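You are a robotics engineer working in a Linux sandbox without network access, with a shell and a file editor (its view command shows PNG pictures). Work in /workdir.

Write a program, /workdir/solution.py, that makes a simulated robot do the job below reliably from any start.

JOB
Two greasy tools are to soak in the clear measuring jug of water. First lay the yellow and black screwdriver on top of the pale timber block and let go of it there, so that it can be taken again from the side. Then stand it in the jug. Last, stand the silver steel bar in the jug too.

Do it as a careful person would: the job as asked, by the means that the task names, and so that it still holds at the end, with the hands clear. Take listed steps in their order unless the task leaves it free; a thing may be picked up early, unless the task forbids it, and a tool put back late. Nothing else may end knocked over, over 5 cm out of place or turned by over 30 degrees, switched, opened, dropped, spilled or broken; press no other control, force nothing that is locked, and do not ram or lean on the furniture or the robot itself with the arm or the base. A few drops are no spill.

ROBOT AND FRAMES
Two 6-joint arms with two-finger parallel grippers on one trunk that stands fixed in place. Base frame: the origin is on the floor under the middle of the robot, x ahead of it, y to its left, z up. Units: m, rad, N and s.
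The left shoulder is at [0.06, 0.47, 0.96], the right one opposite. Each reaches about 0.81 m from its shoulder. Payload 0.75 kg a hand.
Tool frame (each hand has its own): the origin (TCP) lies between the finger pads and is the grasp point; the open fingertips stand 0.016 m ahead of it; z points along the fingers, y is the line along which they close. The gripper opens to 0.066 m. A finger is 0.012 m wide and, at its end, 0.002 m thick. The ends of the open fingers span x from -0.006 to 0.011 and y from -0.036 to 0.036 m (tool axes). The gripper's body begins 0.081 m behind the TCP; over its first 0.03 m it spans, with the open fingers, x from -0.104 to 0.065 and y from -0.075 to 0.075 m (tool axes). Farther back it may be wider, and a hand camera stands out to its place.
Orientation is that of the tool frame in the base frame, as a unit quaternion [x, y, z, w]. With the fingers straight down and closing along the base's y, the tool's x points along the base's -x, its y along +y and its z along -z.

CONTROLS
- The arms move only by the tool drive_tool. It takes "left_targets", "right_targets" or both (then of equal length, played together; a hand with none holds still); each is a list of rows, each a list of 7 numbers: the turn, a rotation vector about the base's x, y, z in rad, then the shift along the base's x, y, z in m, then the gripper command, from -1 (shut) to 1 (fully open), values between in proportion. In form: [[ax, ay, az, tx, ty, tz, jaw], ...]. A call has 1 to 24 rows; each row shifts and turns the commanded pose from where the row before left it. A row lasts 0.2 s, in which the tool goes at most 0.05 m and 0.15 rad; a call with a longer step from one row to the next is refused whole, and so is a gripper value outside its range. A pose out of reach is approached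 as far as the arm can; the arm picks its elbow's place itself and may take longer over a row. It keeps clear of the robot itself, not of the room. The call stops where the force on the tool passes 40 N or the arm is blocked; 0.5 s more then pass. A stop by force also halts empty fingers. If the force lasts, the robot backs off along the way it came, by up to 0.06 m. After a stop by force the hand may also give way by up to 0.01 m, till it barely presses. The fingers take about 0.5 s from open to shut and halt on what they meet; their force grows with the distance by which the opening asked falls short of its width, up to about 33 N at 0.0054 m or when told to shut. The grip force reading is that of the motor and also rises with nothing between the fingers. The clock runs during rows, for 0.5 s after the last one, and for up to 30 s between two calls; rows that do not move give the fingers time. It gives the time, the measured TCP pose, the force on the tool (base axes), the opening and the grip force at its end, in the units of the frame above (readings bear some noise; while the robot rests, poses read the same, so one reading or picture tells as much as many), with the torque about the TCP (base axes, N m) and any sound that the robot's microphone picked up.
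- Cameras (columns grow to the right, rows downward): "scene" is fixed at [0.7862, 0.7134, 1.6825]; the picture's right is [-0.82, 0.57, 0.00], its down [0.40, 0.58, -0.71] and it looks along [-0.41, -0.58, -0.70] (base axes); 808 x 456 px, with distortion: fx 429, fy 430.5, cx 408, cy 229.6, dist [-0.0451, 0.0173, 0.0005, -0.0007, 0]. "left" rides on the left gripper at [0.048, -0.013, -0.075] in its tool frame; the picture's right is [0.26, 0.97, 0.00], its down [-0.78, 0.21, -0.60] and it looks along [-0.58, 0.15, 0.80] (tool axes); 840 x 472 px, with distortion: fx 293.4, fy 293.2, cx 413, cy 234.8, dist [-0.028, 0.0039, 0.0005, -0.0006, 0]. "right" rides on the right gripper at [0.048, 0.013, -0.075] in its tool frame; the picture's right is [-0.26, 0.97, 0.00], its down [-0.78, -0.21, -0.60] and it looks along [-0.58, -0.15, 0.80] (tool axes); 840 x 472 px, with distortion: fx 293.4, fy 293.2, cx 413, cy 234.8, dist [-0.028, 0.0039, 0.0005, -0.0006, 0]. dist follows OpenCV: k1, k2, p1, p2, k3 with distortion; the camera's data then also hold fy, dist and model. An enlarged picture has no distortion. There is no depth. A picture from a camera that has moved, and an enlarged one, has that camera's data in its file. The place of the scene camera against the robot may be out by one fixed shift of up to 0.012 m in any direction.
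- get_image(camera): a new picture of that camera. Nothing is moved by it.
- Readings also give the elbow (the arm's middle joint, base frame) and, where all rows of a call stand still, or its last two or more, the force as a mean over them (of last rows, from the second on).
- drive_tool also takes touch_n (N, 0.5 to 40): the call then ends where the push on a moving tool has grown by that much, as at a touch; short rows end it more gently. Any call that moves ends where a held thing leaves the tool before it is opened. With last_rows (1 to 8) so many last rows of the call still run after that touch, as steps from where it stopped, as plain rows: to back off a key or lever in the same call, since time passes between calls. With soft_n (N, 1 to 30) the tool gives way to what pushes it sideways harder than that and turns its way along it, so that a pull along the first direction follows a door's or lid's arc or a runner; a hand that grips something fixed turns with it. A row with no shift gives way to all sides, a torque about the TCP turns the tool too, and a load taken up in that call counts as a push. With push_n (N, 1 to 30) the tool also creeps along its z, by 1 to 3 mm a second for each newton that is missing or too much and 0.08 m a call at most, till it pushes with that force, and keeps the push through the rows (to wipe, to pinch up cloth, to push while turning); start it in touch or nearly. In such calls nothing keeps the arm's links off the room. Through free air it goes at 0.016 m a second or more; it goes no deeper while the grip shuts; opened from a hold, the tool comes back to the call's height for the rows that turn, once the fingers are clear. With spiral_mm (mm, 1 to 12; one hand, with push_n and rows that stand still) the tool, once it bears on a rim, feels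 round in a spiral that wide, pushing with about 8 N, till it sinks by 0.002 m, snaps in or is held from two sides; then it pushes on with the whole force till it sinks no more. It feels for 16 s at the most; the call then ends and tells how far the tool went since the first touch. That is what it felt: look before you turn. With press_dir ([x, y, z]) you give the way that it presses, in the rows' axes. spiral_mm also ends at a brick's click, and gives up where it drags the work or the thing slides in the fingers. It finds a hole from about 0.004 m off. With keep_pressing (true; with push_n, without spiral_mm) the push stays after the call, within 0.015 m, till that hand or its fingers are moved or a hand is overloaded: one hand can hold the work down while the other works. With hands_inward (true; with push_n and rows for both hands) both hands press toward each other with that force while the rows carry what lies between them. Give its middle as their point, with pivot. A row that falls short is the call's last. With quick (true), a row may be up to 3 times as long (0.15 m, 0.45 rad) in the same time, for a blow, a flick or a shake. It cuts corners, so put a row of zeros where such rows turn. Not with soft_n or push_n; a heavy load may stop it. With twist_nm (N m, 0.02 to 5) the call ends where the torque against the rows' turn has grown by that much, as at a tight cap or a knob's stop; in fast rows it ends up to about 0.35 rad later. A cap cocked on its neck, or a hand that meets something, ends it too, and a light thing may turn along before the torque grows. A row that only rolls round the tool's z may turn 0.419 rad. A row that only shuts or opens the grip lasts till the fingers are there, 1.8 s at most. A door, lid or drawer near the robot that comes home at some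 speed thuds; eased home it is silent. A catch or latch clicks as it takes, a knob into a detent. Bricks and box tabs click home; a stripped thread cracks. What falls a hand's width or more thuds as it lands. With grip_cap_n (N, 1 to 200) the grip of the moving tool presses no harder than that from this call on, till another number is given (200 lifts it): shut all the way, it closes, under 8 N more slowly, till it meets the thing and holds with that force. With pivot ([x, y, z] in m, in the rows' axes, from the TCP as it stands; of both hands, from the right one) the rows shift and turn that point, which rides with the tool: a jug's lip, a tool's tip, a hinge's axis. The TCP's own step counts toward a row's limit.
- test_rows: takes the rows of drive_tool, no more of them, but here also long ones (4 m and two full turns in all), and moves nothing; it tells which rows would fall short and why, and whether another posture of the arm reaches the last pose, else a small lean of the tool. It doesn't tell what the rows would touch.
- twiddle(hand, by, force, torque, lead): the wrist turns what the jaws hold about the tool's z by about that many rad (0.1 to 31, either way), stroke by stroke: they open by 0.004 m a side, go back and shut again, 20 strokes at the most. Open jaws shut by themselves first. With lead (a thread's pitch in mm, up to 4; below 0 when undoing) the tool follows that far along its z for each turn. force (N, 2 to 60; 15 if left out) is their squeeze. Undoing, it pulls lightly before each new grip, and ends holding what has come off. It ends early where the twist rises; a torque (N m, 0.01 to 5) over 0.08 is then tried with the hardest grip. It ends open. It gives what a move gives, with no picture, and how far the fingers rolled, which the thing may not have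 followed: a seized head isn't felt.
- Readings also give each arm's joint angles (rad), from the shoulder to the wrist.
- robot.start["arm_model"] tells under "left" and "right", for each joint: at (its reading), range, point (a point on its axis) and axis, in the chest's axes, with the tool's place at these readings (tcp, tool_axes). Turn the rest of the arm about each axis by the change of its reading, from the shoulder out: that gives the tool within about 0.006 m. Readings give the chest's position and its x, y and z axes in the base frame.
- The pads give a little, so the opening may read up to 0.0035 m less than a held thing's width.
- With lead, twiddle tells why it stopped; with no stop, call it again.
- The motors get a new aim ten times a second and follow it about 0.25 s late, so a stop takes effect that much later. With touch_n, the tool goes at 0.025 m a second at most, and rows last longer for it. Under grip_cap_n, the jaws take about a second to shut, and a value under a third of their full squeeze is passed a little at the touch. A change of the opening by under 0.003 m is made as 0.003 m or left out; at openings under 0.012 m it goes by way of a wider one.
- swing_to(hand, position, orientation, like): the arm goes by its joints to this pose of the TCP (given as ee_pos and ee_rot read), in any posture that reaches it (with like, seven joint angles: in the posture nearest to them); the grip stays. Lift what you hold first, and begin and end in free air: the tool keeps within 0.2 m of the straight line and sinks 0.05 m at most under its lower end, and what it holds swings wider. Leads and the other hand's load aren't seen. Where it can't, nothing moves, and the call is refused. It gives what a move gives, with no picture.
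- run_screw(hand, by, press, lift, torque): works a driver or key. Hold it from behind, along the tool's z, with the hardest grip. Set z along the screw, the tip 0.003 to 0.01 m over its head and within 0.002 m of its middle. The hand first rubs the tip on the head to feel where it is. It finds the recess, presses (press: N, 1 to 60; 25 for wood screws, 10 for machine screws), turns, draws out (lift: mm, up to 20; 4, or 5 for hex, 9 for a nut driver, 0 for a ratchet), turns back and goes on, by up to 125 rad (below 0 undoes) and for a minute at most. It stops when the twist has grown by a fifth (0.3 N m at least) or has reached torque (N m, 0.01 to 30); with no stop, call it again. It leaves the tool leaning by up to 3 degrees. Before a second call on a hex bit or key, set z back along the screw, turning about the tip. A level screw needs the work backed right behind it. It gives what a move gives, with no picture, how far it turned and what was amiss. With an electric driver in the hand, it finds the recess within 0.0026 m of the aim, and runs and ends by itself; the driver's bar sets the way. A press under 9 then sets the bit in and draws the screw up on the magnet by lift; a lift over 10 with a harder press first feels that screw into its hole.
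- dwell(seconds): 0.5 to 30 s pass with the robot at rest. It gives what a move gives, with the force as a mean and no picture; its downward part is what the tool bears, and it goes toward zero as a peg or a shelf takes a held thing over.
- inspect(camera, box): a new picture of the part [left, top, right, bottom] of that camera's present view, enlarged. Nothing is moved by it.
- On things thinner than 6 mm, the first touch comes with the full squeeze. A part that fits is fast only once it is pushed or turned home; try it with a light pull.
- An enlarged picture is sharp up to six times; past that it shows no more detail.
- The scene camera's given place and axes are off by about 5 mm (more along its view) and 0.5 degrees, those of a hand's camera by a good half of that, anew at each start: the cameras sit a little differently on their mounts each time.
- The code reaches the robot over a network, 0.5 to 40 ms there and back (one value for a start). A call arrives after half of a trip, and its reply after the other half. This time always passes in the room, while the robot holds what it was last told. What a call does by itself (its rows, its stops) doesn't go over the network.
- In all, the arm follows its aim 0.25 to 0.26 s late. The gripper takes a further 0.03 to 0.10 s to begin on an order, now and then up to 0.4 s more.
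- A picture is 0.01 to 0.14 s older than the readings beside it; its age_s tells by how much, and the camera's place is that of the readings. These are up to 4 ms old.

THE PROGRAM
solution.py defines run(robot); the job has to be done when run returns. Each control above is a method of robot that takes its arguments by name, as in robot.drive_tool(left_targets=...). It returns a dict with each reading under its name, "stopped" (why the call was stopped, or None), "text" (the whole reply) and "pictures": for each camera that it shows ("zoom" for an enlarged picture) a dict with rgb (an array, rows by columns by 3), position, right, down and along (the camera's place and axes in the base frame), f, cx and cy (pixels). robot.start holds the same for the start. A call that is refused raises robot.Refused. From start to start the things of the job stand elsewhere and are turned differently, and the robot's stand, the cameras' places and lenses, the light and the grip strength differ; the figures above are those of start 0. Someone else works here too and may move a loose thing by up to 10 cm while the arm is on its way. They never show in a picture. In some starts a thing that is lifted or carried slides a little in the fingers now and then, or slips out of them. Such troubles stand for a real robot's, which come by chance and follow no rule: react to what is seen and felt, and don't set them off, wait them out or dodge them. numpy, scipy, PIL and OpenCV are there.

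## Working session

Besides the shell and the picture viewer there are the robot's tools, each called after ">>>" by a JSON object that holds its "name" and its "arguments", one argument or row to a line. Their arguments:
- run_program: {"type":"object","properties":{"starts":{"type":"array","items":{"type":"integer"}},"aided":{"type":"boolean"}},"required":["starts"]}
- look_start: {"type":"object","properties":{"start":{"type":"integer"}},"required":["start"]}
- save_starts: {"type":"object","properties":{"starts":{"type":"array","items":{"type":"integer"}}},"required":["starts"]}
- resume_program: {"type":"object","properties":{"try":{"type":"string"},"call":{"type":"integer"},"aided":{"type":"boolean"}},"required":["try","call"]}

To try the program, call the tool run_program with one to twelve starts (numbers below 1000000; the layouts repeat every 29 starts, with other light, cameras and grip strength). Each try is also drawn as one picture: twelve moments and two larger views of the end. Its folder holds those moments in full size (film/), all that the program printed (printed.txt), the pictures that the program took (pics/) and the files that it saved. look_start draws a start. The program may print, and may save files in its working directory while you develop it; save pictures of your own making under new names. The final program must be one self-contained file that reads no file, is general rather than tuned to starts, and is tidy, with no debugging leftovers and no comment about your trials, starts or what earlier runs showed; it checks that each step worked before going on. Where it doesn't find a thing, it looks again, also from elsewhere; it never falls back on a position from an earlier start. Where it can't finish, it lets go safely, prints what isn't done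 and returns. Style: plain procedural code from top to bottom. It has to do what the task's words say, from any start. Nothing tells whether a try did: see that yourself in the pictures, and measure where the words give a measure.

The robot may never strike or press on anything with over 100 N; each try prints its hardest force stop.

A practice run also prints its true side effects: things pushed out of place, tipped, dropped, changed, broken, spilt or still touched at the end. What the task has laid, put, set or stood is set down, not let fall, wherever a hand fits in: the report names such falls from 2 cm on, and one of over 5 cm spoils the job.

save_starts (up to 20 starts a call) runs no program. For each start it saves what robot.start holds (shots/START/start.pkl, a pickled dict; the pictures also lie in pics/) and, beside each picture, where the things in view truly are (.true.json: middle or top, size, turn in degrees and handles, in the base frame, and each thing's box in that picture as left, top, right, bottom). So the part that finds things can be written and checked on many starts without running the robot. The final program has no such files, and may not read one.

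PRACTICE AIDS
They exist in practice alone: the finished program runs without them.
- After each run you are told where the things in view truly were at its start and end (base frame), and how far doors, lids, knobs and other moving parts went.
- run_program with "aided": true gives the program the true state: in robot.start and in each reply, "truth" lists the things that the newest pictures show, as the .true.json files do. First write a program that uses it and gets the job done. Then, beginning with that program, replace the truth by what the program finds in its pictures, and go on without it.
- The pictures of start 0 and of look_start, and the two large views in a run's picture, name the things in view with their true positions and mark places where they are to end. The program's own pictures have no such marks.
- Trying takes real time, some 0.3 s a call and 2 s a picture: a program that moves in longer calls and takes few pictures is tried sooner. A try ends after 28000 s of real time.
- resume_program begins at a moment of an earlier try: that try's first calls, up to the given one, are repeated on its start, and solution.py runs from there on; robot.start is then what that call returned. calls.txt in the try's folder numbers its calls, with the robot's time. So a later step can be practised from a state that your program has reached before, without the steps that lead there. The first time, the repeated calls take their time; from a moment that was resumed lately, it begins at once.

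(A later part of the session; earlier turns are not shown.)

```bash
cd /workdir && ls && ls runs | tail -8 && cat runs/018_start110/notes.txt | head -120 && wc -l src/*.py
```

```text
bak
build.sh
dev
keep
pics
runs
shots
solution.py
src
start0
017_start94
017_start95
017_start96
017_start98
018_start1
018_start110
018_start2
018_start95
   3.0 travel left miss 0.7 [ 0.25  -0.514  1.738 -0.     1.646  0.   ]
   5.3 travel right miss 2.2 [-0.25  -0.514  1.738  0.     1.646 -0.   ]
  15.0 travel left miss 0.5 [-0.967 -0.349  1.919 -0.135  0.796  2.286]
  18.4 travel left miss 1.5 [-1.059  0.002  1.31  -0.019  1.394  0.742]
  21.9 travel left miss 1.4 [-1.23  -0.422  2.05   0.133  0.737 -0.886]
  28.3 travel left miss 1.4 [-1.162 -0.302  1.825  0.056  0.835 -2.522]
  33.2 travel left miss 3.9 [ 0.25  -0.514  1.738 -0.     1.646  0.   ]
  37.8 travel right miss 0.5 [ 1.225 -0.806  2.368 -0.283  0.65   2.443]
  41.8 travel right miss 1.7 [ 1.1    0.065  1.102 -0.022  1.714  0.776]
  45.3 travel right miss 0.4 [ 0.905 -0.752  2.279  0.107  0.835 -0.85 ]
  48.7 travel right miss 1.7 [ 0.868 -0.395  1.782  0.094  1.151 -2.255]
  57.9 travel right miss 3.2 [-0.25  -0.514  1.738  0.     1.646 -0.   ]
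  57.9 panel [0.524 0.188 0.   ] 1.0
  57.9 jug [ 0.565 -0.033] [0.6]
  67.5 travel right miss 1.5 [0.505 0.082 1.406 0.462 1.002 1.066]
  67.5 jug [ 0.565 -0.036] [0.7, 0.63]
  67.5 survey block [ 0.293 -0.03   1.684] jug [ 0.565 -0.036  5.1  ] panel [0.524 0.188 0.   ]
  67.5   shift [-8.502  0.103  0.   ] jug error [-1.254  1.041] 1.2084755167198864
  72.0 travel right miss 3.0 [-0.25  -0.514  1.738  0.     1.646 -0.   ]
  72.0 sighting screwdriver #15 score 0.86 [0.301 0.411 0.875] [-0.816 -0.579 -0.   ] ERR [ 7.6 -3.2  0. ] yaw 1 {'size': [0.204, 0.034, 0.031], 'tilt': 0, 'foot_top_z': [0.86, 0.891], 'handles': [[0.349, 0.445, 0.875]]}
  76.6 travel left miss 2.2 [ 0.045 -0.572  2.147 -0.221  1.425 -1.784]
  76.6 close screwdriver #16 score 0.94 [0.295 0.416 0.875] [-0.853 -0.522 -0.   ] ERR [1.1 2.  0. ] yaw -3 {'size': [0.204, 0.034, 0.031], 'tilt': 0, 'foot_top_z': [0.86, 0.891], 'handles': [[0.349, 0.445, 0.875]]}
  76.6 take left screwdriver cost 1.5 (array([ 0.04 , -0.   ,  0.004]), array([1., 0., 0.]))
  80.2 travel left miss 1.4 [-0.129 -0.213  2.202 -0.     1.153 -0.679]
  81.3 pregrasp screwdriver #17 score 0.86 [0.295 0.416 0.875] [-0.853 -0.522 -0.   ] ERR [1.1 2.  0. ] yaw -3 {'size': [0.204, 0.034, 0.031], 'tilt': 0, 'foot_top_z': [0.86, 0.891], 'handles': [[0.349, 0.445, 0.875]]}
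  83.1   settle [ 1.3 -1.4  0.3] dq [-2.  1. -2. -4. -4.  3.] way [ 1.  1.  1. -1. -1.  1.] trim [0. 0. 0. 0. 0. 0.]
  83.1 pregrasp screwdriver #18 score 0.85 [0.295 0.416 0.875] [-0.853 -0.522 -0.   ] ERR [1.1 2.  0. ] yaw -3 {'size': [0.204, 0.034, 0.031], 'tilt': 0, 'foot_top_z': [0.86, 0.891], 'handles': [[0.349, 0.445, 0.875]]}
  84.9   settle [1.3 0.2 0.2] dq [-0.  3. -5.  3.  1.  3.] way [ 1.  1.  1.  1. -1. -1.] trim [0. 0. 0. 0. 0. 0.]
  84.9 at grasp [1.339 0.171 0.204] [0.8, -0.9, 7.5]
  86.5 gripped 0.03 [0.042 0.    0.003] [ 1.    -0.    -0.001] [3.0, -1.1, 7.3]
  95.1 travel right miss 1.8 [1.029 0.499 1.119 0.944 0.723 1.34 ]
  95.1   view 19 best 0.35 at -2 16; as was 0.25
  95.1   view 20 best 0.44 at -4 0; as was 0.35
  95.1   view 21 best 0.52 at -4 0; as was 0.51
  95.1 hold -3 0 margin 0.62 screwdriver #21 score 0.98 [0.295 0.414 0.914] [-0.848 -0.528 -0.047] ERR [ 0.5  2.2 -2.4] yaw -2 {'size': [0.204, 0.034, 0.031], 'tilt': 2, 'foot_top_z': [0.899, 0.932], 'handles': [[0.35, 0.444, 0.915]]}
  95.1 set_down screwdriver cost 4.3 (array([0.312, 0.002, 0.995]), array([ 0.804,  0.595, -0.   ])) 
 102.6 travel right miss 2.8 [ 0.076 -0.012  1.331  1.172  1.799  1.397]
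 111.4 travel left miss 2.1 [-1.177  0.539  0.773  0.049  1.626  1.335]
 111.4   settle [ 1.6 -0.1 -1.2] dq [ 1.  2.  2.  5. -4.  1.] way [-1.  1. -1.  1.  1.  1.] trim [0. 0. 0. 0. 0. 0.]
 111.4   view 24 best 0.37 at -6 0; as was 0.30
 111.4   new  24 best 0.36 at -2 0; as was 0.32
 111.4   view 25 best 0.44 at -3 0; as was 0.43
 111.4   new  25 best 0.86 at -3 0; as was 0.73
 111.4   view 26 best 0.39 at 3 0; as was 0.37
 111.4 hold -3 0 margin 1.19 screwdriver #26 score 1.77 [0.312 0.004 1.062] [ 0.809  0.586 -0.047] ERR [-0.7 -1.7 -1.3] yaw -2 {'size': [0.204, 0.034, 0.031], 'tilt': 9, 'foot_top_z': [1.043, 1.083], 'handles': [[0.276, -0.029, 1.063]]}
 122.4 travel right miss 2.5 [-0.25  -0.514  1.738  0.     1.646 -0.   ]
 122.4 jug [ 0.566 -0.037] [0.7]
 122.4 places [ 0.292 -0.03   1.655] [ 0.293 -0.03   1.684] 0.8885857264200846 [ 0.566 -0.037  5.12 ] [ 0.565 -0.036  5.1  ]
 126.3 at release [-1.216 -1.888 -2.728] [10.0, -22.9, 5.3]
 126.3 before release screwdriver #29 score 0.00 [0.312 0.002 0.995] [ 0.804  0.595 -0.   ] ERR [ 0.5  0.3 -1. ] yaw -1 {'size': [0.204, 0.034, 0.031], 'tilt': 9, 'foot_top_z': [0.975, 1.017], 'handles': [[0.275, -0.033, 0.997]]}
 135.6 travel left miss 2.1 [ 0.25  -0.514  1.738 -0.     1.646  0.   ]
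 135.6 sighting screwdriver #30 score 0.90 [ 0.317 -0.002  0.995] [ 0.809  0.588 -0.   ] ERR [ 4.8 -2.3  0. ] yaw -2 {'size': [0.204, 0.034, 0.031], 'tilt': 0, 'foot_top_z': [0.98, 1.011], 'handles': [[0.276, -0.035, 0.995]]}
 140.8 travel right miss 1.8 [0.959 0.174 1.071 0.189 1.502 1.66 ]
 140.8 close screwdriver #31 score 0.95 [ 0.311 -0.     0.995] [ 0.797  0.603 -0.   ] ERR [-1.6 -0.6  0. ] yaw -1 {'size': [0.204, 0.034, 0.031], 'tilt': 0, 'foot_top_z': [0.98, 1.011], 'handles': [[0.276, -0.035, 0.995]]}
 140.8 take right screwdriver cost 3.9 (array([-0.055, -0.   ,  0.044]), array([-0.819, -0.   ,  0.574]))
 148.2 travel right miss 1.1 [ 1.354 -0.028  1.751 -0.464  0.982  0.881]
 149.3 pregrasp screwdriver #32 score 0.66 [ 0.311 -0.     0.995] [ 0.797  0.603 -0.   ] ERR [-1.6 -0.6  0. ] yaw -1 {'size': [0.204, 0.034, 0.031], 'tilt': 0, 'foot_top_z': [0.98, 1.011], 'handles': [[0.276, -0.035, 0.995]]}
 151.1   settle [-0.3 -0.   2.1] dq [-1. -7.  3.  2. -6. -6.] way [-1.  1.  1. -1. -1.  1.] trim [0. 0. 0. 0. 0. 0.]
 151.1 pregrasp screwdriver #33 score 0.55 [ 0.311 -0.     0.995] [ 0.797  0.603 -0.   ] ERR [-1.6 -0.6  0. ] yaw -1 {'size': [0.204, 0.034, 0.031], 'tilt': 0, 'foot_top_z': [0.98, 1.011], 'handles': [[0.276, -0.035, 0.995]]}
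 152.9   settle [-0.  -0.7  1.1] dq [ 1. -4.  3. -4. -1.  2.] way [-1.  1.  1. -1. -1.  1.] trim [0. 0. 0. 0. 0. 0.]
 152.9 at grasp [-0.027 -0.706  1.053] [-1.8, -3.4, 3.9]
 154.6 gripped 0.0319 [-0.054  0.     0.045] [-0.817 -0.     0.576] [-3.5, -1.3, 6.5]
 161.3 travel left miss 3.4 [-1.191 -0.679  1.768  0.075  1.271 -0.093]
 161.3   view 34 best 0.43 at 4 0; as was 0.36
 161.3   view 35 best 0.43 at 4 0; as was 0.41
 161.3   view 36 best 0.15 at -33 0; as was -0.03
 161.3 hold 3 0 margin 0.69 screwdriver #36 score 0.80 [ 0.31  -0.002  1.027] [ 0.795  0.603 -0.061] ERR [-1.9 -1.  -4.5] yaw -2 {'size': [0.204, 0.034, 0.031], 'tilt': 1, 'foot_top_z': [1.015, 1.047], 'handles': [[0.277, -0.037, 1.031]]}
 161.3 set_down screwdriver cost 2.1 (array([ 0.586, -0.055,  0.962]), array([-0.202,  0.172, -0.964])) [-0.704 -0.001 -0.001  0.134  0.004  0.154  0.245  0.02 ]
 169.3 travel left miss 1.7 [-1.217 -0.175  1.392  0.793  1.088  1.265]
 176.7 travel right miss 2.3 [0.576 0.41  0.963 0.553 0.666 2.656]
 176.7   settle [-0.9 -1.2 -1.8] dq [ 0. -5. 10. -6.  1.  2.] way [-1.  1. -1.  1.  1.  1.] trim [0. 0. 0. 0. 0. 0.]
 176.7   view 39 best 0.46 at 2 0; as was 0.45
 176.7   new  39 best 0.90 at 3 0; as was 0.71
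 176.7   view 40 best 0.49 at -2 0; as was 0.47
 176.7   new  40 best 0.71 at 2 0; as was 0.68
 176.7   view 41 best 0.14 at 26 -96; as was -0.03
 176.7 hold 2 0 margin 0.93 screwdriver #41 score 2.09 [ 0.572 -0.049  1.13 ] [ 0.094  0.257 -0.962] ERR [-2.7  7.4  3.2] yaw 6 {'size': [0.204, 0.034, 0.031], 'tilt': 103, 'foot_top_z': [1.023, 1.23], 'handles': [[0.577, -0.068, 1.182]]}
 190.8 travel left miss 3.5 [ 0.25  -0.514  1.738 -0.     1.646  0.   ]
 190.8 jug [ 0.566 -0.037] [0.71]
 190.8 places [ 0.292 -0.03   1.649] [ 0.293 -0.03   1.684] 0.7702620029449463 [ 0.566 -0.037  5.12 ] [ 0.565 -0.036  5.1  ]
 196.3 at release [ 0.806 -1.829 -0.403] [4.2, 2.8, 7.1]
 196.3 before release screwdriver #44 score 0.00 [ 0.586 -0.055  0.962] [-0.202  0.172 -0.964] ERR [ 6.2  0.5 -3.7] yaw -2 {'size': [0.204, 0.034, 0.031], 'tilt': 90, 'foot_top_z': [0.862, 1.069], 'handles': [[0.593, -0.059, 1.022]]}
 206.5 travel right miss 3.9 [-0.25  -0.514  1.738  0.     1.646 -0.   ]
 212.4 travel right miss 2.9 [0.511 0.268 1.178 0.445 1.036 2.144]
 212.4 jug [ 0.565 -0.037] [0.64, 0.73]
 212.4 standing screwdriver #46 score 0.59 [ 0.563 -0.045  0.955] [ 0.175  0.421 -0.89 ] ERR [-6.7 -0.3  1.8] yaw 5 {'size': [0.204, 0.034, 0.031], 'tilt': 88, 'foot_top_z': [0.856, 1.049], 'handles': [[0.563, -0.071, 1.001]]}
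 217.5 travel right miss 2.8 [-0.25  -0.514  1.738  0.     1.646 -0.   ]
 217.5 sighting bar #47 score 0.68 [ 0.319 -0.202  0.868] [ 0.959  0.285 -0.   ] ERR [25.5  2.2 -1. ] yaw 5 {'size': [0.15, 0.018, 0.019], 'tilt': 0, 'foot_top_z': [0.86, 0.879]}
 222.1 travel right miss 1.7 [ 0.59  -0.058  1.718  0.253  1.406  1.495]
 222.1 close bar #48 score 1.13 [ 0.292 -0.204  0.868] [ 0.977  0.212 -0.   ] ERR [-1.1 -0.  -1. ] yaw 0 {'size': [0.15, 0.018, 0.019], 'tilt': 0, 'foot_top_z': [0.86, 0.879]}
 222.1 take right bar cost 6.7 (array([0.049, 0.   , 0.05 ]), array([0.766, 0.   , 0.643]))
 241.6 travel right miss 1.5 [ 1.574 -0.244  2.49  -0.885  0.948 -1.222]
 242.8 pregrasp bar #49 score 0.60 [ 0.292 -0.204  0.868] [ 0.977  0.212 -0.   ] ERR [-1.1 -0.  -1. ] yaw 0 {'size': [0.15, 0.018, 0.019], 'tilt': 0, 'foot_top_z': [0.86, 0.879]}
 244.6   settle [-0.8  1.7  0.2] dq [ 4.  1. -0. -7. -3.  6.] way [-1.  1.  1. -1. -1.  1.] trim [0. 0. 0. 0. 0. 0.]
 244.6 pregrasp bar #50 score 0.66 [ 0.292 -0.204  0.868] [ 0.977  0.212 -0.   ] ERR [-1.1 -0.  -1. ] yaw 0 {'size': [0.15, 0.018, 0.019], 'tilt': 0, 'foot_top_z': [0.86, 0.879]}
 246.3   settle [-2.   0.4  0.6] dq [ 8. -3.  1.  5.  3. -0.] way [-1.  1.  1. -1. -1.  1.] trim [0. 0. 0. 0. 0. 0.]
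 246.3 at grasp [-2.022  0.446  0.646] [-4.9, -1.3, 9.1]
 247.5 gripped 0.0168 [0.049 0.    0.052] [0.765 0.    0.644] [-3.6, -0.4, 8.5]
 256.6 travel left miss 1.1 [-1.648  0.243  1.136  0.548  1.19  -2.554]
 256.6   view 51 best 0.26 at 4 -16; as was 0.25
 256.6   view 52 best 0.50 at -7 0; as was 0.33
 256.6   view 53 best 0.31 at -26 0; as was 0.21
 256.6 hold -2 0 margin 0.36 bar #53 score 0.51 [ 0.293 -0.204  0.903] [ 0.977  0.208 -0.037] ERR [-3.   3.6 -3.2] yaw 0 {'size': [0.15, 0.018, 0.019], 'tilt': 2, 'foot_top_z': [0.896, 0.916]}
 256.6 set_down bar cost 4.5 (array([ 0.53 , -0.025,  0.937]), array([ 0.172,  0.147, -0.974])) [-2.436 -0.002 -0.032  0.156  0.015 -0.351  0.229  0.02 ]
 267.4 travel left miss 4.0 [-0.219  0.01   1.191 -0.885  1.206 -2.57 ]
 284.8 travel right miss 4.9 [ 0.831  0.39   1.061 -0.633  0.667  0.808]
 284.8   settle [-0.4 -0.1 -4.9] dq [ -2.  -0.   9.  13.  -2. -12.] way [-1.  1. -1. -1. -1.  1.] trim [0. 0. 0. 0. 0. 0.]
 284.8   view 56 best 0.25 at -2 24; as was 0.10
 284.8   new  56 best 0.97 at 0 -16; as was 0.91
 284.8   view 57 best 0.35 at 6 16; as was 0.19
 284.8   new  57 best 0.89 at 22 -56; as was 0.81
 284.8   view 58 best 0.15 at -10 0; as was 0.12
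 284.8 hold 0 0 margin 0.37 bar #58 score 1.49 [ 0.563 -0.038  1.099] [ 0.214  0.189 -0.958] ERR [1.  3.4 3.4] yaw -2 {'size': [0.15, 0.018, 0.019], 'tilt': 105, 'foot_top_z': [1.02, 1.171]}
 300.1 travel left miss 1.2 [ 0.25  -0.514  1.738 -0.     1.646  0.   ]
 300.1 jug [ 0.566 -0.037] [0.61]
 300.1 places [ 0.292 -0.03   1.636] [ 0.293 -0.03   1.684] 0.848917563756307 [ 0.566 -0.037  5.12 ] [ 0.565 -0.037  5.1  ]
 305.7 at release [ 0.526 -1.52  -2.928] [-2.4, -5.4, 1.8]
 305.7 before release bar #61 score 0.00 [ 0.53  -0.025  0.937] [ 0.172  0.147 -0.974] ERR [ -7.5  -1.8 -10.9] yaw -5 {'size': [0.15, 0.018, 0.019], 'tilt': 93, 'foot_top_z': [0.872, 1.024]}
 315.8 travel right miss 3.0 [-0.25  -0.514  1.738  0.     1.646 -0.   ]
 321.4 travel right miss 1.2 [0.51  0.27  1.175 0.445 1.037 2.145]
   98 src/1_head.py
  236 src/2_geom.py
  154 src/3_motion.py
  151 src/4_cam.py
  167 src/5_block.py
  226 src/6_spot.py
  197 src/7_plan.py
  254 src/8_find.py
  214 src/9_flow.py
 1697 total
```

```bash
cd /workdir && cat src/1_head.py src/2_geom.py src/3_motion.py
```

```text
"""Lay the screwdriver on the timber block, take it again from the side and stand it in
the jug, then stand the steel bar in the jug.

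Hands and cameras are first calibrated on the block. Each thing is found by fitting a
model of its shape to pictures, and each move is planned clear of all that was found.
"""
from itertools import zip_longest
from types import SimpleNamespace

import cv2
import numpy as np
from scipy.optimize import least_squares
from scipy.spatial.transform import Rotation

# ---------------------------------------------------------------- the robot

HANDS = ("left", "right")
OTHER = {"left": "right", "right": "left"}
UPPER_ARM, FOREARM, WRIST_TO_TCP, ELBOW_CRANK = 0.3059, 0.3, 0.1997, 0.196
# Joint ranges that are used: short of the stops, the straight elbow and the straight wrist.
JOINT_LOW = np.array([-1.9, -1.2, 0.52, -2.9, 0.25, -2.92])
JOINT_HIGH = np.array([1.9, 1.18, 2.75, 2.9, 2.1, 2.92])
FULL_OPENING = 0.066
PIXEL = 0.0009
# Cross-sections of a finger in the tool frame: z, x from, x to, inner and outer y beyond the pad.
FINGER = np.array([[0.016, -0.004, 0.008, 0.0, 0.002],
                   [-0.036, -0.020, 0.024, 0.005, 0.025],
                   [-0.050, -0.028, 0.031, 0.007, 0.028],
                   [-0.060, -0.027, 0.030, 0.008, 0.029],
                   [-0.078, -0.019, 0.024, 0.008, 0.029]])
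PAD = np.array([0.002, 0.0, 0.0])
FINGERTIPS = np.array([[0.0084, -0.0333, 0.016], [0.0084, 0.0333, 0.016]])
# Balls (x, y, z, radius) that cover the rest of a hand: rail, cameras, motor and wrist.
HAND_BALLS = np.array(
    [[x, y, -0.091, 0.017] for x in (-0.009, 0.012) for y in np.linspace(-0.062, 0.062, 7)]
    + [[x, y, z, 0.018] for x, z in ((-0.100, -0.120), (-0.075, -0.130)) for y in (-0.014, 0.014)]
    + [[0.052, -0.012, -0.084, 0.015], [0.052, 0.012, -0.084, 0.015], [-0.05, 0, -0.132, 0.018],
       [-0.005, 0, -0.122, 0.042], [0, 0, -0.165, 0.045], [0, 0, -0.2, 0.045]])

# ---------------------------------------------------------------- the things

UP = np.array([0.0, 0.0, 1.0])
TABLE = 0.86
BLOCK_TOP, BLOCK_BEVEL = TABLE + 0.12, 0.00025
BLOCK_BOX = np.array([[-0.13, -0.06, TABLE], [0.13, 0.06, BLOCK_TOP]])
JUG_FLOOR, JUG_WATER, JUG_RIM = TABLE + 0.004, TABLE + 0.095, TABLE + 0.145
JUG_RADII, JUG_SPOUT = (0.0505, 0.0585), 0.011
JUG_HANDLE_BOX = np.array([[0.058, -0.012, TABLE + 0.015], [0.104, 0.012, TABLE + 0.135]])
# The workplace, about the middle button of the control panel.
FURNITURE_BOXES = np.array([[[-0.040, -0.130, TABLE], [0.137, 0.115, TABLE + 0.062]],
                            [[-0.015, -0.120, TABLE], [0.130, 0.100, TABLE + 0.088]],
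                            [[0.070, -0.120, TABLE], [0.125, -0.070, TABLE + 0.105]],
                            [[0.020, 0.110, TABLE], [1.0, 0.345, TABLE + 0.065]],
                            [[-0.040, 0.345, TABLE], [0.6, 0.900, TABLE + 0.055]],
                            [[0.230, -0.380, TABLE], [0.6, 0.0, TABLE + 0.075]],
                            [[0.330, -0.530, TABLE], [0.5, -0.380, TABLE + 0.290]]])
TABLE_AREA = np.array([[-0.332, -0.53], [0.30, 0.80]])
# The panel's coloured parts: x, y, height, and their tints.
PANEL_MARKS = np.array([[0.0, -0.042, 0.074, -0.6, -0.8], [0.0, 0.042, 0.074, 1.0, 0.0], [0.0, 0.084, 0.074, -0.9, 0.4],
                        [0.006, -0.094, 0.078, 1.0, 0.0], [0.098, -0.094, 0.098, 1.0, 0.0],
                        [-0.014, -0.072, 0.063, 0.15, 1.0], [-0.014, -0.116, 0.063, 0.15, 1.0],
                        [0.038, -0.072, 0.063, 0.15, 1.0], [0.038, -0.116, 0.063, 0.15, 1.0]])

# The tools are measured from their middles along their axes. A profile gives the radius, and rods
# (from, to, radius) cover the tool. Marks tell its looks: what is to be seen, with which weight,
# from where to where along it, and how far to either side.
TOOLS = {
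    "screwdriver": SimpleNamespace(
        profile=([-0.102, -0.097, -0.088, -0.05, -0.025, -0.003, 0.002, 0.102],
                 [0.008, 0.0135, 0.0165, 0.0165, 0.013, 0.0125, 0.0032, 0.0032]),
        rods=[(-0.088, -0.012, 0.017), (0.0, 0.1, 0.004)], height=0.015, coarsest=0.003, least_in_jug=0.42,
        widths=(0.02, 0.038), gap=0.05, middle_grips=(-0.038, -0.05, -0.065), end_grips=(-0.07,), slants=(35, 45, 55),
        marks=[("yellow", 0.3, -0.018, -0.003, (0.003, 0.009)), ("yellow", 0.2, -0.100, -0.091, (0.004, 0.009)),
               ("yellow", -0.3, -0.080, -0.030, (0.004, 0.011)), ("yellow", -0.2, -0.02, 0.0, (0.016, 0.02)),
               ("yellow", -0.1, -0.114, -0.106, (0.003, 0.008)), ("dark", 0.15, -0.080, -0.030, (0.004, 0.011)),
               ("lengthwise", 0.1, -0.088, -0.045, (0.0165,)), ("lengthwise", 0.25, 0.012, 0.096, (0.0025,)),
               ("lengthwise", -0.15, -0.14, -0.112, (0.0025,))]),
    "bar": SimpleNamespace(
        profile=([-0.075, -0.05, -0.042, 0.075], [0.009, 0.009, 0.006, 0.006]),
        rods=[(-0.069, -0.05, 0.009), (-0.05, 0.071, 0.006)], height=0.008, coarsest=0.0014, least_in_jug=0.5,
        widths=(0.007, 0.022), gap=0.034, middle_grips=(-0.008, -0.028, 0.012), end_grips=(-0.061,), slants=(50, 42, 58),
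        marks=[("lengthwise", 0.35, -0.04, 0.06, (0.002, 0.0055)), ("lengthwise", 0.1, -0.07, -0.052, (0.009,)),
               ("lengthwise", -0.1, -0.04, 0.07, (0.011, 0.015)), ("busy", 0.35, -0.04, 0.06, (0.002, 0.0055)),
               ("busy", 0.25, -0.075, -0.052, (0.004, 0.009)), ("busy", 0.25, 0.066, 0.075, (0.001, 0.004)),
               ("busy", -0.35, -0.035, 0.075, (0.0105, 0.015)), ("busy", -0.35, -0.088, -0.079, (0.002, 0.007)),
               ("busy", -0.35, 0.079, 0.088, (0.001, 0.004)), ("yellow", -0.5, -0.07, 0.07, (0.002,))]),
}

# Plans are chosen by their cost; from this cost on they cannot be carried out.
TOO_DEAR = 40

# What is known at present: readings, calibration and the places of the things.
W = SimpleNamespace()


class Trouble(Exception):
    """A step did not work out."""


# ---------------------------------------------------------------- geometry


def unit(v):
    return v / np.maximum(np.linalg.norm(v, axis=-1, keepdims=True), 1e-9)


def length(v):
    return np.sqrt(dot(v, v))


def dot(a, b):
    return sum(a[..., k] * b[..., k] for k in range(a.shape[-1]))


def apply(R, v):
    return np.einsum("...ij,...j->...i", R, v)


def inverse(R):
    return np.swapaxes(R, -1, -2)


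def turn(axis, angle):
    """Rotation matrices about the x, y or z axis (0, 1 or 2)."""
    i, j = (axis + 1) % 3, (axis + 2) % 3
    R = np.zeros(np.shape(angle) + (3, 3))
    R[..., axis, axis] = 1
    R[..., i, i] = R[..., j, j] = np.cos(angle)
    R[..., j, i], R[..., i, j] = np.sin(angle), -np.sin(angle)
    return R


def heading(yaw, dip=0.0):
    """Unit vectors of that yaw that dip below the level by that angle."""
    return np.stack(np.broadcast_arrays(np.cos(yaw) * np.cos(dip), np.sin(yaw) * np.cos(dip), -np.sin(dip)), -1)


def yaw_of(v):
    return np.arctan2(v[..., 1], v[..., 0])


def facing(yaw, dip, roll):
    """Tool axes with the fingers along heading(yaw, dip); unrolled, the tool's x is on the underside."""
    return turn(2, yaw) @ turn(1, np.pi / 2 + dip) @ turn(2, roll)


def frame(first, second):
    """Axes of which the first is given and the second is as near as can be to the one given."""
    third = unit(np.cross(first, second))
    return np.stack(np.broadcast_arrays(first, np.cross(third, first), third), -1)


def grid(*values):
    """All combinations of the values, as one flat array for each."""
    return [g.ravel() for g in np.meshgrid(*values, indexing="ij")]


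def spot(place, z=0.0):
    """The point at height z over a place (x, y, ...)."""
    return np.stack(np.broadcast_arrays(place[..., 0], place[..., 1], z), -1)


def from_local(place, points):
    """Points given about a place (x, y, yaw), in the base frame."""
    return points @ turn(2, place[2]).T + spot(place)


def to_local(place, points):
    return (points - spot(place)) @ turn(2, place[2])


def box_distance(points, box):
    """How far points are beyond the faces of a box."""
    x, y, z = (np.abs(points[..., k] - box[:, k].mean()) - np.ptp(box[:, k]) / 2 for k in range(3))
    return np.maximum(np.maximum(x, y), z)


def segment_distance(points, a, b):
    offset = points - a
    along = dot(offset, unit(b - a))
    nearest = np.clip(along, 0, length(b - a))
    return np.sqrt(np.abs(dot(offset, offset) + nearest * (nearest - 2 * along)))


# ---------------------------------------------------------------- kinematics and clearance


def forward(hand, q):
    """TCP, tool axes and elbow for joint angles q."""
    upper = q[..., 1] + ELBOW_CRANK
    elbow = W.shoulder[hand] + UPPER_ARM * heading(q[..., 0], upper - np.pi / 2)
    fore = turn(2, q[..., 0]) @ turn(1, q[..., 1] + q[..., 2])
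    R = fore @ turn(2, q[..., 3]) @ turn(1, q[..., 4]) @ turn(2, q[..., 5])
    return elbow + FOREARM * fore[..., 2] + WRIST_TO_TCP * R[..., 2], R, elbow


def joints_for(hand, p, R):
    """Joint angles for poses of the TCP; those out of reach come out with a straight elbow."""
    wrist = p - WRIST_TO_TCP * R[..., 2] - W.shoulder[hand]
    cosine = (dot(wrist, wrist) - UPPER_ARM ** 2 - FOREARM ** 2) / (2 * UPPER_ARM * FOREARM)
    bend = np.arccos(np.clip(cosine, -1, 1))
    upper = (np.arctan2(length(wrist[..., :2]), wrist[..., 2])
             - np.arctan2(FOREARM * np.sin(bend), UPPER_ARM + FOREARM * np.cos(bend)))
    M = inverse(turn(2, yaw_of(wrist)) @ turn(1, upper + bend)) @ R
    return np.stack([yaw_of(wrist), upper - ELBOW_CRANK, bend + ELBOW_CRANK,
                     np.arctan2(M[..., 1, 2], M[..., 0, 2]), np.arccos(np.clip(M[..., 2, 2], -1, 1)),
                     np.arctan2(M[..., 2, 1], -M[..., 2, 0])], -1)


def joint_room(q):
    """How far the joints are inside their ranges, and from folding the camera bracket onto the forearm."""
    folded = 3.3 - 0.5 * np.abs(q[..., 5]) - q[..., 4]
    return np.minimum(np.minimum(q - JOINT_LOW, JOINT_HIGH - q).min(-1), folded)


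def read_pose(hand):
    return np.array(W.reading[hand + "_ee_pos"]), Rotation.from_quat(W.reading[hand + "_ee_rot"]).as_matrix()


def read_joints(hand, p=None, R=None):
    """The joint angles as the motors read them, at present or for a pose that was read."""
    if p is None:
        p, R = read_pose(hand)
    return joints_for(hand, p - W.stated_shoulder[hand] + W.shoulder[hand], R)


def joints(hand):
    """The joint angles as they truly are."""
    return read_joints(hand) + W.offsets[hand]


def pose(hand):
    return forward(hand, joints(hand))[:2]


def opening(hand):
    return W.reading[hand + "_opening"]


def finger_points(gap, depths):
    """Corners of the fingers' cross-sections in the tool frame, as (finger, corner, xyz)."""
    x0, x1, y0, y1 = (np.interp(-depths, -FINGER[:, 0], FINGER[:, k]) for k in range(1, 5))
    one = np.concatenate([np.stack([x, y + gap / 2, depths], -1) for x in (x0, x1) for y in (y0, y1)])
    return np.stack([one, one * [1, -1, 1]])


def middle_and_ends(name, lie):
    return lie[0] + np.outer((0, 1, -1), TOOLS[name].profile[0][-1] * lie[1])


def shifted_hold(lie, angle, slide=0.0):
    """A held tool's lie in the tool frame after it has turned about the pads and slid along itself."""
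    direction = apply(turn(1, angle), lie[1])
    return PAD + apply(turn(1, angle), lie[0] - PAD) + np.asarray(slide)[..., None] * direction, direction


def tool_balls(name, lie):
    """Balls that cover a tool with this middle and direction."""
    along, radius = TOOLS[name].profile
    s = np.linspace(along[0] + 0.008, along[-1] - 0.004, 14)
    return np.c_[lie[0] + s[:, None] * lie[1], np.interp(s, along, radius)]


def jug_radius(z):
    return np.interp(z, (TABLE, JUG_RIM), JUG_RADII)


def spout_bulge(angle):
    """How far the rim stands out at that angle from the spout."""
    return JUG_SPOUT * np.exp(-(angle / 0.42) ** 2)


def jug_distance(points):
    local = to_local(W.jug, points)
    section = np.stack([length(local[..., :2]), local[..., 2]], -1)
    wall = segment_distance(section, np.array([JUG_RADII[0], TABLE]), np.array([JUG_RADII[1], JUG_RIM]))
    return np.minimum(wall - 0.002, box_distance(local, JUG_HANDLE_BOX))


def tools_distance(points):
    """Distance to the tools that are not in a hand."""
    distance = np.full(points.shape[:-1], 1.0)
    for name, (middle, direction) in W.tools.items():
        for a, b, radius in TOOLS[name].rods:
            distance = np.minimum(distance, segment_distance(points, middle + a * direction, middle + b * direction) - radius)
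    return distance


def furniture_distance(points):
    return np.min([box_distance(points - spot(W.panel), box) for box in FURNITURE_BOXES], 0)


def room_distance(points, grace=0.0):
    """Distance to the nearest thing; table and block count as lower by grace."""
    raised = points + np.multiply.outer(grace, UP)
    found = [raised[..., 2] - TABLE, tools_distance(points)]
    if W.block is not None:
        found.append(box_distance(to_local(W.block, raised), BLOCK_BOX))
    if W.panel is not None:
        found.append(furniture_distance(points))
    found.append(points[..., 2] - JUG_RIM if W.jug is None else jug_distance(points))
    return np.min(found, 0)


def parked(hand):
    """The posture in which an arm is out of the other arm's way and of the cameras' view."""
    yaw = 0.25 * np.sign(W.shoulder[hand][1])
    return joints_for(hand, W.shoulder[hand] + 0.24 * heading(yaw) + 0.2 * UP, facing(yaw, 1.3, 0.0))


def clearance(hand, q, gap, held=None, resting=False, other=parked):
    """Free space round an arm, its fingers and what they hold, for postures q.

    With resting, the fingertips and the held tool may lie on the table or on the block.
    The other arm counts as parked, or with other=joints as where it is now.
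    """
    p, R, elbow = forward(hand, q)
    fingers = finger_points(gap, np.linspace(0.016, -0.074, 19 if resting else 7)).reshape(-1, 3)
    carried = tool_balls(*held) if held else np.zeros((0, 4))
    balls = np.concatenate([HAND_BALLS, np.c_[fingers, 0 * fingers[:, 0]], carried])
    grace = np.r_[0 * HAND_BALLS[:, 0], np.clip(fingers[:, 2] + 0.02, 0, 0.025), 0 * carried[:, 0] + 0.025]
    points = p[..., None, :] + balls[:, :3] @ inverse(R)
    elbow, wrist = elbow[..., None, :], (p - WRIST_TO_TCP * R[..., 2])[..., None, :]
    shoulder = W.shoulder[hand]
    far_p, far_R, far_elbow = forward(OTHER[hand], other(OTHER[hand]))
    far_wrist = far_p - WRIST_TO_TCP * far_R[:, 2]
    found = [room_distance(points, grace * resting),
             segment_distance(points, shoulder - 0.13 * UP, shoulder - 0.03 * UP) - 0.075,
             segment_distance(points, shoulder, elbow) - 0.02,
             segment_distance(points, far_elbow, far_wrist) - 0.05,
             segment_distance(points, far_wrist, far_p - 0.08 * far_R[:, 2]) - 0.11]
    forearm = elbow + np.linspace(0, 0.8, 5)[:, None] * (wrist - elbow)
    return np.minimum((np.min(found, 0) - balls[:, 3]).min(-1), room_distance(forearm).min(-1) - 0.045)


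# ---------------------------------------------------------------- moving


def friction_lag(hand, q, way):
    """By how much the joints come to rest off their aims after turning that way (+1 or -1)."""
    p, R, _ = forward(hand, q)
    lever = length((p - 0.1 * R[:, 2] - W.shoulder[hand])[:2])
    onward = np.array([-0.002, 0.026 * lever - 0.008, 0.001, -0.006, -0.001, -0.003])
    back = np.array([0.002, 0.078 * lever, 0.012, 0.006, 0.006, 0.003])
    return np.where(way > 0, onward, back) + W.trim[hand]


def anchor(hand):
    """Give an arm a known aim where it stands, since rows count from the aim."""
    lag = np.mean([friction_lag(hand, joints(hand), way) for way in (1, -1)], 0)
    for aim in (read_joints(hand) - lag, read_joints(hand)):
        p, R, _ = forward(hand, aim)
        W.aim[hand] = aim
        try:
            W.reading = W.robot.swing_to(hand=hand, position=(p - W.shoulder[hand] + W.stated_shoulder[hand]).tolist(),
                                         orientation=Rotation.from_matrix(R).as_quat().tolist(), like=np.insert(aim, 2, 0).tolist())
            return
        except W.robot.Refused:
            note("anchor refused", hand)  # DEBUG
            continue


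def send(hand, rows):
    """Play rows with the present grip. Tells whether they were stopped."""
    jaw = 2 * W.gap[hand] / FULL_OPENING - 1
    for first in range(0, len(rows), 24):
        targets = [[*map(float, row), float(jaw)] for row in rows[first:first + 24]]
        W.reading = W.robot.drive_tool(**{hand + "_targets": targets})
        if W.reading["stopped"]:
            note("STOP", hand, W.reading["stopped"][:200], pose(hand)[0], W.reading[hand + "_ft_force"])  # DEBUG
            for each in HANDS:
                anchor(each)
            return True
    return False


def drive(hand, postures, speed):
    """Pass through postures, aiming ahead of the joints' friction. Tells whether it was stopped."""
    rows, q = [], joints(hand)
    for goal in postures:
        line = forward(hand, np.linspace(q, goal, 9))[0]
        travel = max(length(np.diff(line, axis=0)).sum(), 0.22 * np.abs(goal - q).max())
        W.way[hand] = np.where(np.abs(goal - q) > 0.0015, np.sign(goal - q), W.way[hand])
        for step in np.linspace(q, goal, int(travel / (0.2 * speed)) + 2)[1:]:
            aim = step - W.offsets[hand] - friction_lag(hand, step, W.way[hand])
            p, R, _ = forward(hand, np.array([W.aim[hand], aim]))
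            row = np.r_[Rotation.from_matrix(R[1] @ R[0].T).as_rotvec(), p[1] - p[0]]
            parts = int(max(length(row[:3]) / 0.145, length(row[3:]) / 0.048)) + 1
            rows += [row / parts] * parts
            W.aim[hand] = aim
        q = goal
    stopped = send(hand, rows + [np.zeros(6)])
    check_grip()
    return stopped


def miss(hand, q):
    """How far the TCP is from where posture q has it."""
    return length(pose(hand)[0] - forward(hand, q)[0])


def settle(hand, q, within):
    """Work off what is left between the arm and posture q, in free air."""
    for _ in range(4):
        note("  settle", 1000 * (pose(hand)[0] - forward(hand, q)[0]).round(4), "dq", (1000 * (joints(hand) - q)).round(), "way", W.way[hand], "trim", (1000 * W.trim[hand]).round().ravel())  # DEBUG
        if miss(hand, q) < within:
            return
        W.trim[hand] = np.clip(W.trim[hand] + 0.5 * (joints(hand) - q), -0.015, 0.015)
        drive(hand, [q], 0.04)


def grip(hand, gap):
    """Set the fingers that far apart; 0 shuts them."""
    if gap == W.gap[hand] == FULL_OPENING:
        return
    W.gap[hand] = gap
    for _ in range(3):
        if not send(hand, [np.zeros(6)] * 2):
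            return


def straight(hand, q, shift, steps=4):
    """Postures that shift the tool along a straight line from postures q on."""
    p, R, _ = forward(hand, q)
    shifts = np.linspace(0, 1, steps + 1)[1:, None] * np.asarray(shift)[..., None, :]
    return joints_for(hand, p[..., None, :] + shifts, R[..., None, :, :])


def fall_risk(hand, path, held):
    """How bad a fall of the held tool would be at each posture of a path."""
    p, R, _ = forward(hand, path)
    middle = p + apply(R, held[1][0])
    to_edge = (middle[..., :2] - W.panel[:2] - TABLE_AREA[0]).min(-1)
    to_furniture = furniture_distance(spot(middle, TABLE))
    return middle[..., 2] - TABLE + 2 * np.maximum(0.12 - to_edge, 0) + 2 * np.maximum(0.1 - to_furniture, 0)


def route(hand, start, goal, held=None):
    """Postures that lead to the goal through free space, or None."""
    gap = max(opening(hand), W.gap[hand])
    ends = clearance(hand, np.array([start, goal]), gap, held, other=joints)
    best, best_cost = None, np.inf
    for spread in (0.0, 0.1, 0.25, 0.5, 0.8):
        count = 120 if spread else 1
        stray = W.random.normal(size=(count, 1, 6)) + 0.5 * W.random.normal(size=(count, 2, 6))
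        vias = np.linspace(start, goal, 5)[[1, 3]] + spread * stray * [0.7, 0.7, 1, 1.5, 1.5, 1.5]
        vias = np.clip(vias, np.minimum(JOINT_LOW, start), np.maximum(JOINT_HIGH, start))
        knots = [np.tile(start, (count, 1)), vias[:, 0], vias[:, 1], np.tile(goal, (count, 1))]
        path = np.concatenate([np.linspace(a, b, n, axis=1) for a, b, n in zip(knots, knots[1:], (9, 16, 9))], 1)
        steps = length(np.diff(forward(hand, path)[0], axis=1)) + 0.05 * length(np.diff(path, axis=1))
        gone = np.c_[np.zeros(count), np.cumsum(steps, 1)]
        needed = np.minimum(np.minimum(ends[0] + 0.3 * gone, ends[1] + 0.3 * (gone[:, -1:] - gone)) - 0.004, 0.025)
        cost = gone[:, -1] + (4 * fall_risk(hand, path, held).mean(1) if held else 0)
        for k in np.argsort(cost):
            if cost[k] < best_cost and (clearance(hand, path[k], gap, held, other=joints) > needed[k]).all():
                best, best_cost = [*vias[k], goal], cost[k]
        if best and (not held or spread >= 0.25):
            break
    return best


def travel(hand, goal, speed=0.15):
    """Go to a posture through free space."""
    W.trim[hand] = np.zeros(6)
    for _ in range(3):
        way = route(hand, joints(hand), goal, W.held.get(hand))
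        if way is None:
            raise Trouble("there is no free way for the %s arm" % hand)
        stopped = drive(hand, way, speed)
        note("travel", hand, "miss %.1f" % (1000 * miss(hand, goal)), goal)  # DEBUG
        if not stopped and miss(hand, goal) < 0.015:
            return
        anchor(hand)
    raise Trouble("the %s arm does not get where it should" % hand)


def check_grip():
    """See that what is held is still between the fingers."""
    for hand in W.held:
        if opening(hand) < 0.003:
            name = W.held.pop(hand)[0]
            W.last_seen[name] = spot(pose(hand)[0], TABLE)
            raise Trouble("the %s slipped out of the fingers" % name)


def park(hand):
    if np.abs(joints(hand) - parked(hand)).max() > 0.12:
        travel(hand, parked(hand))
```

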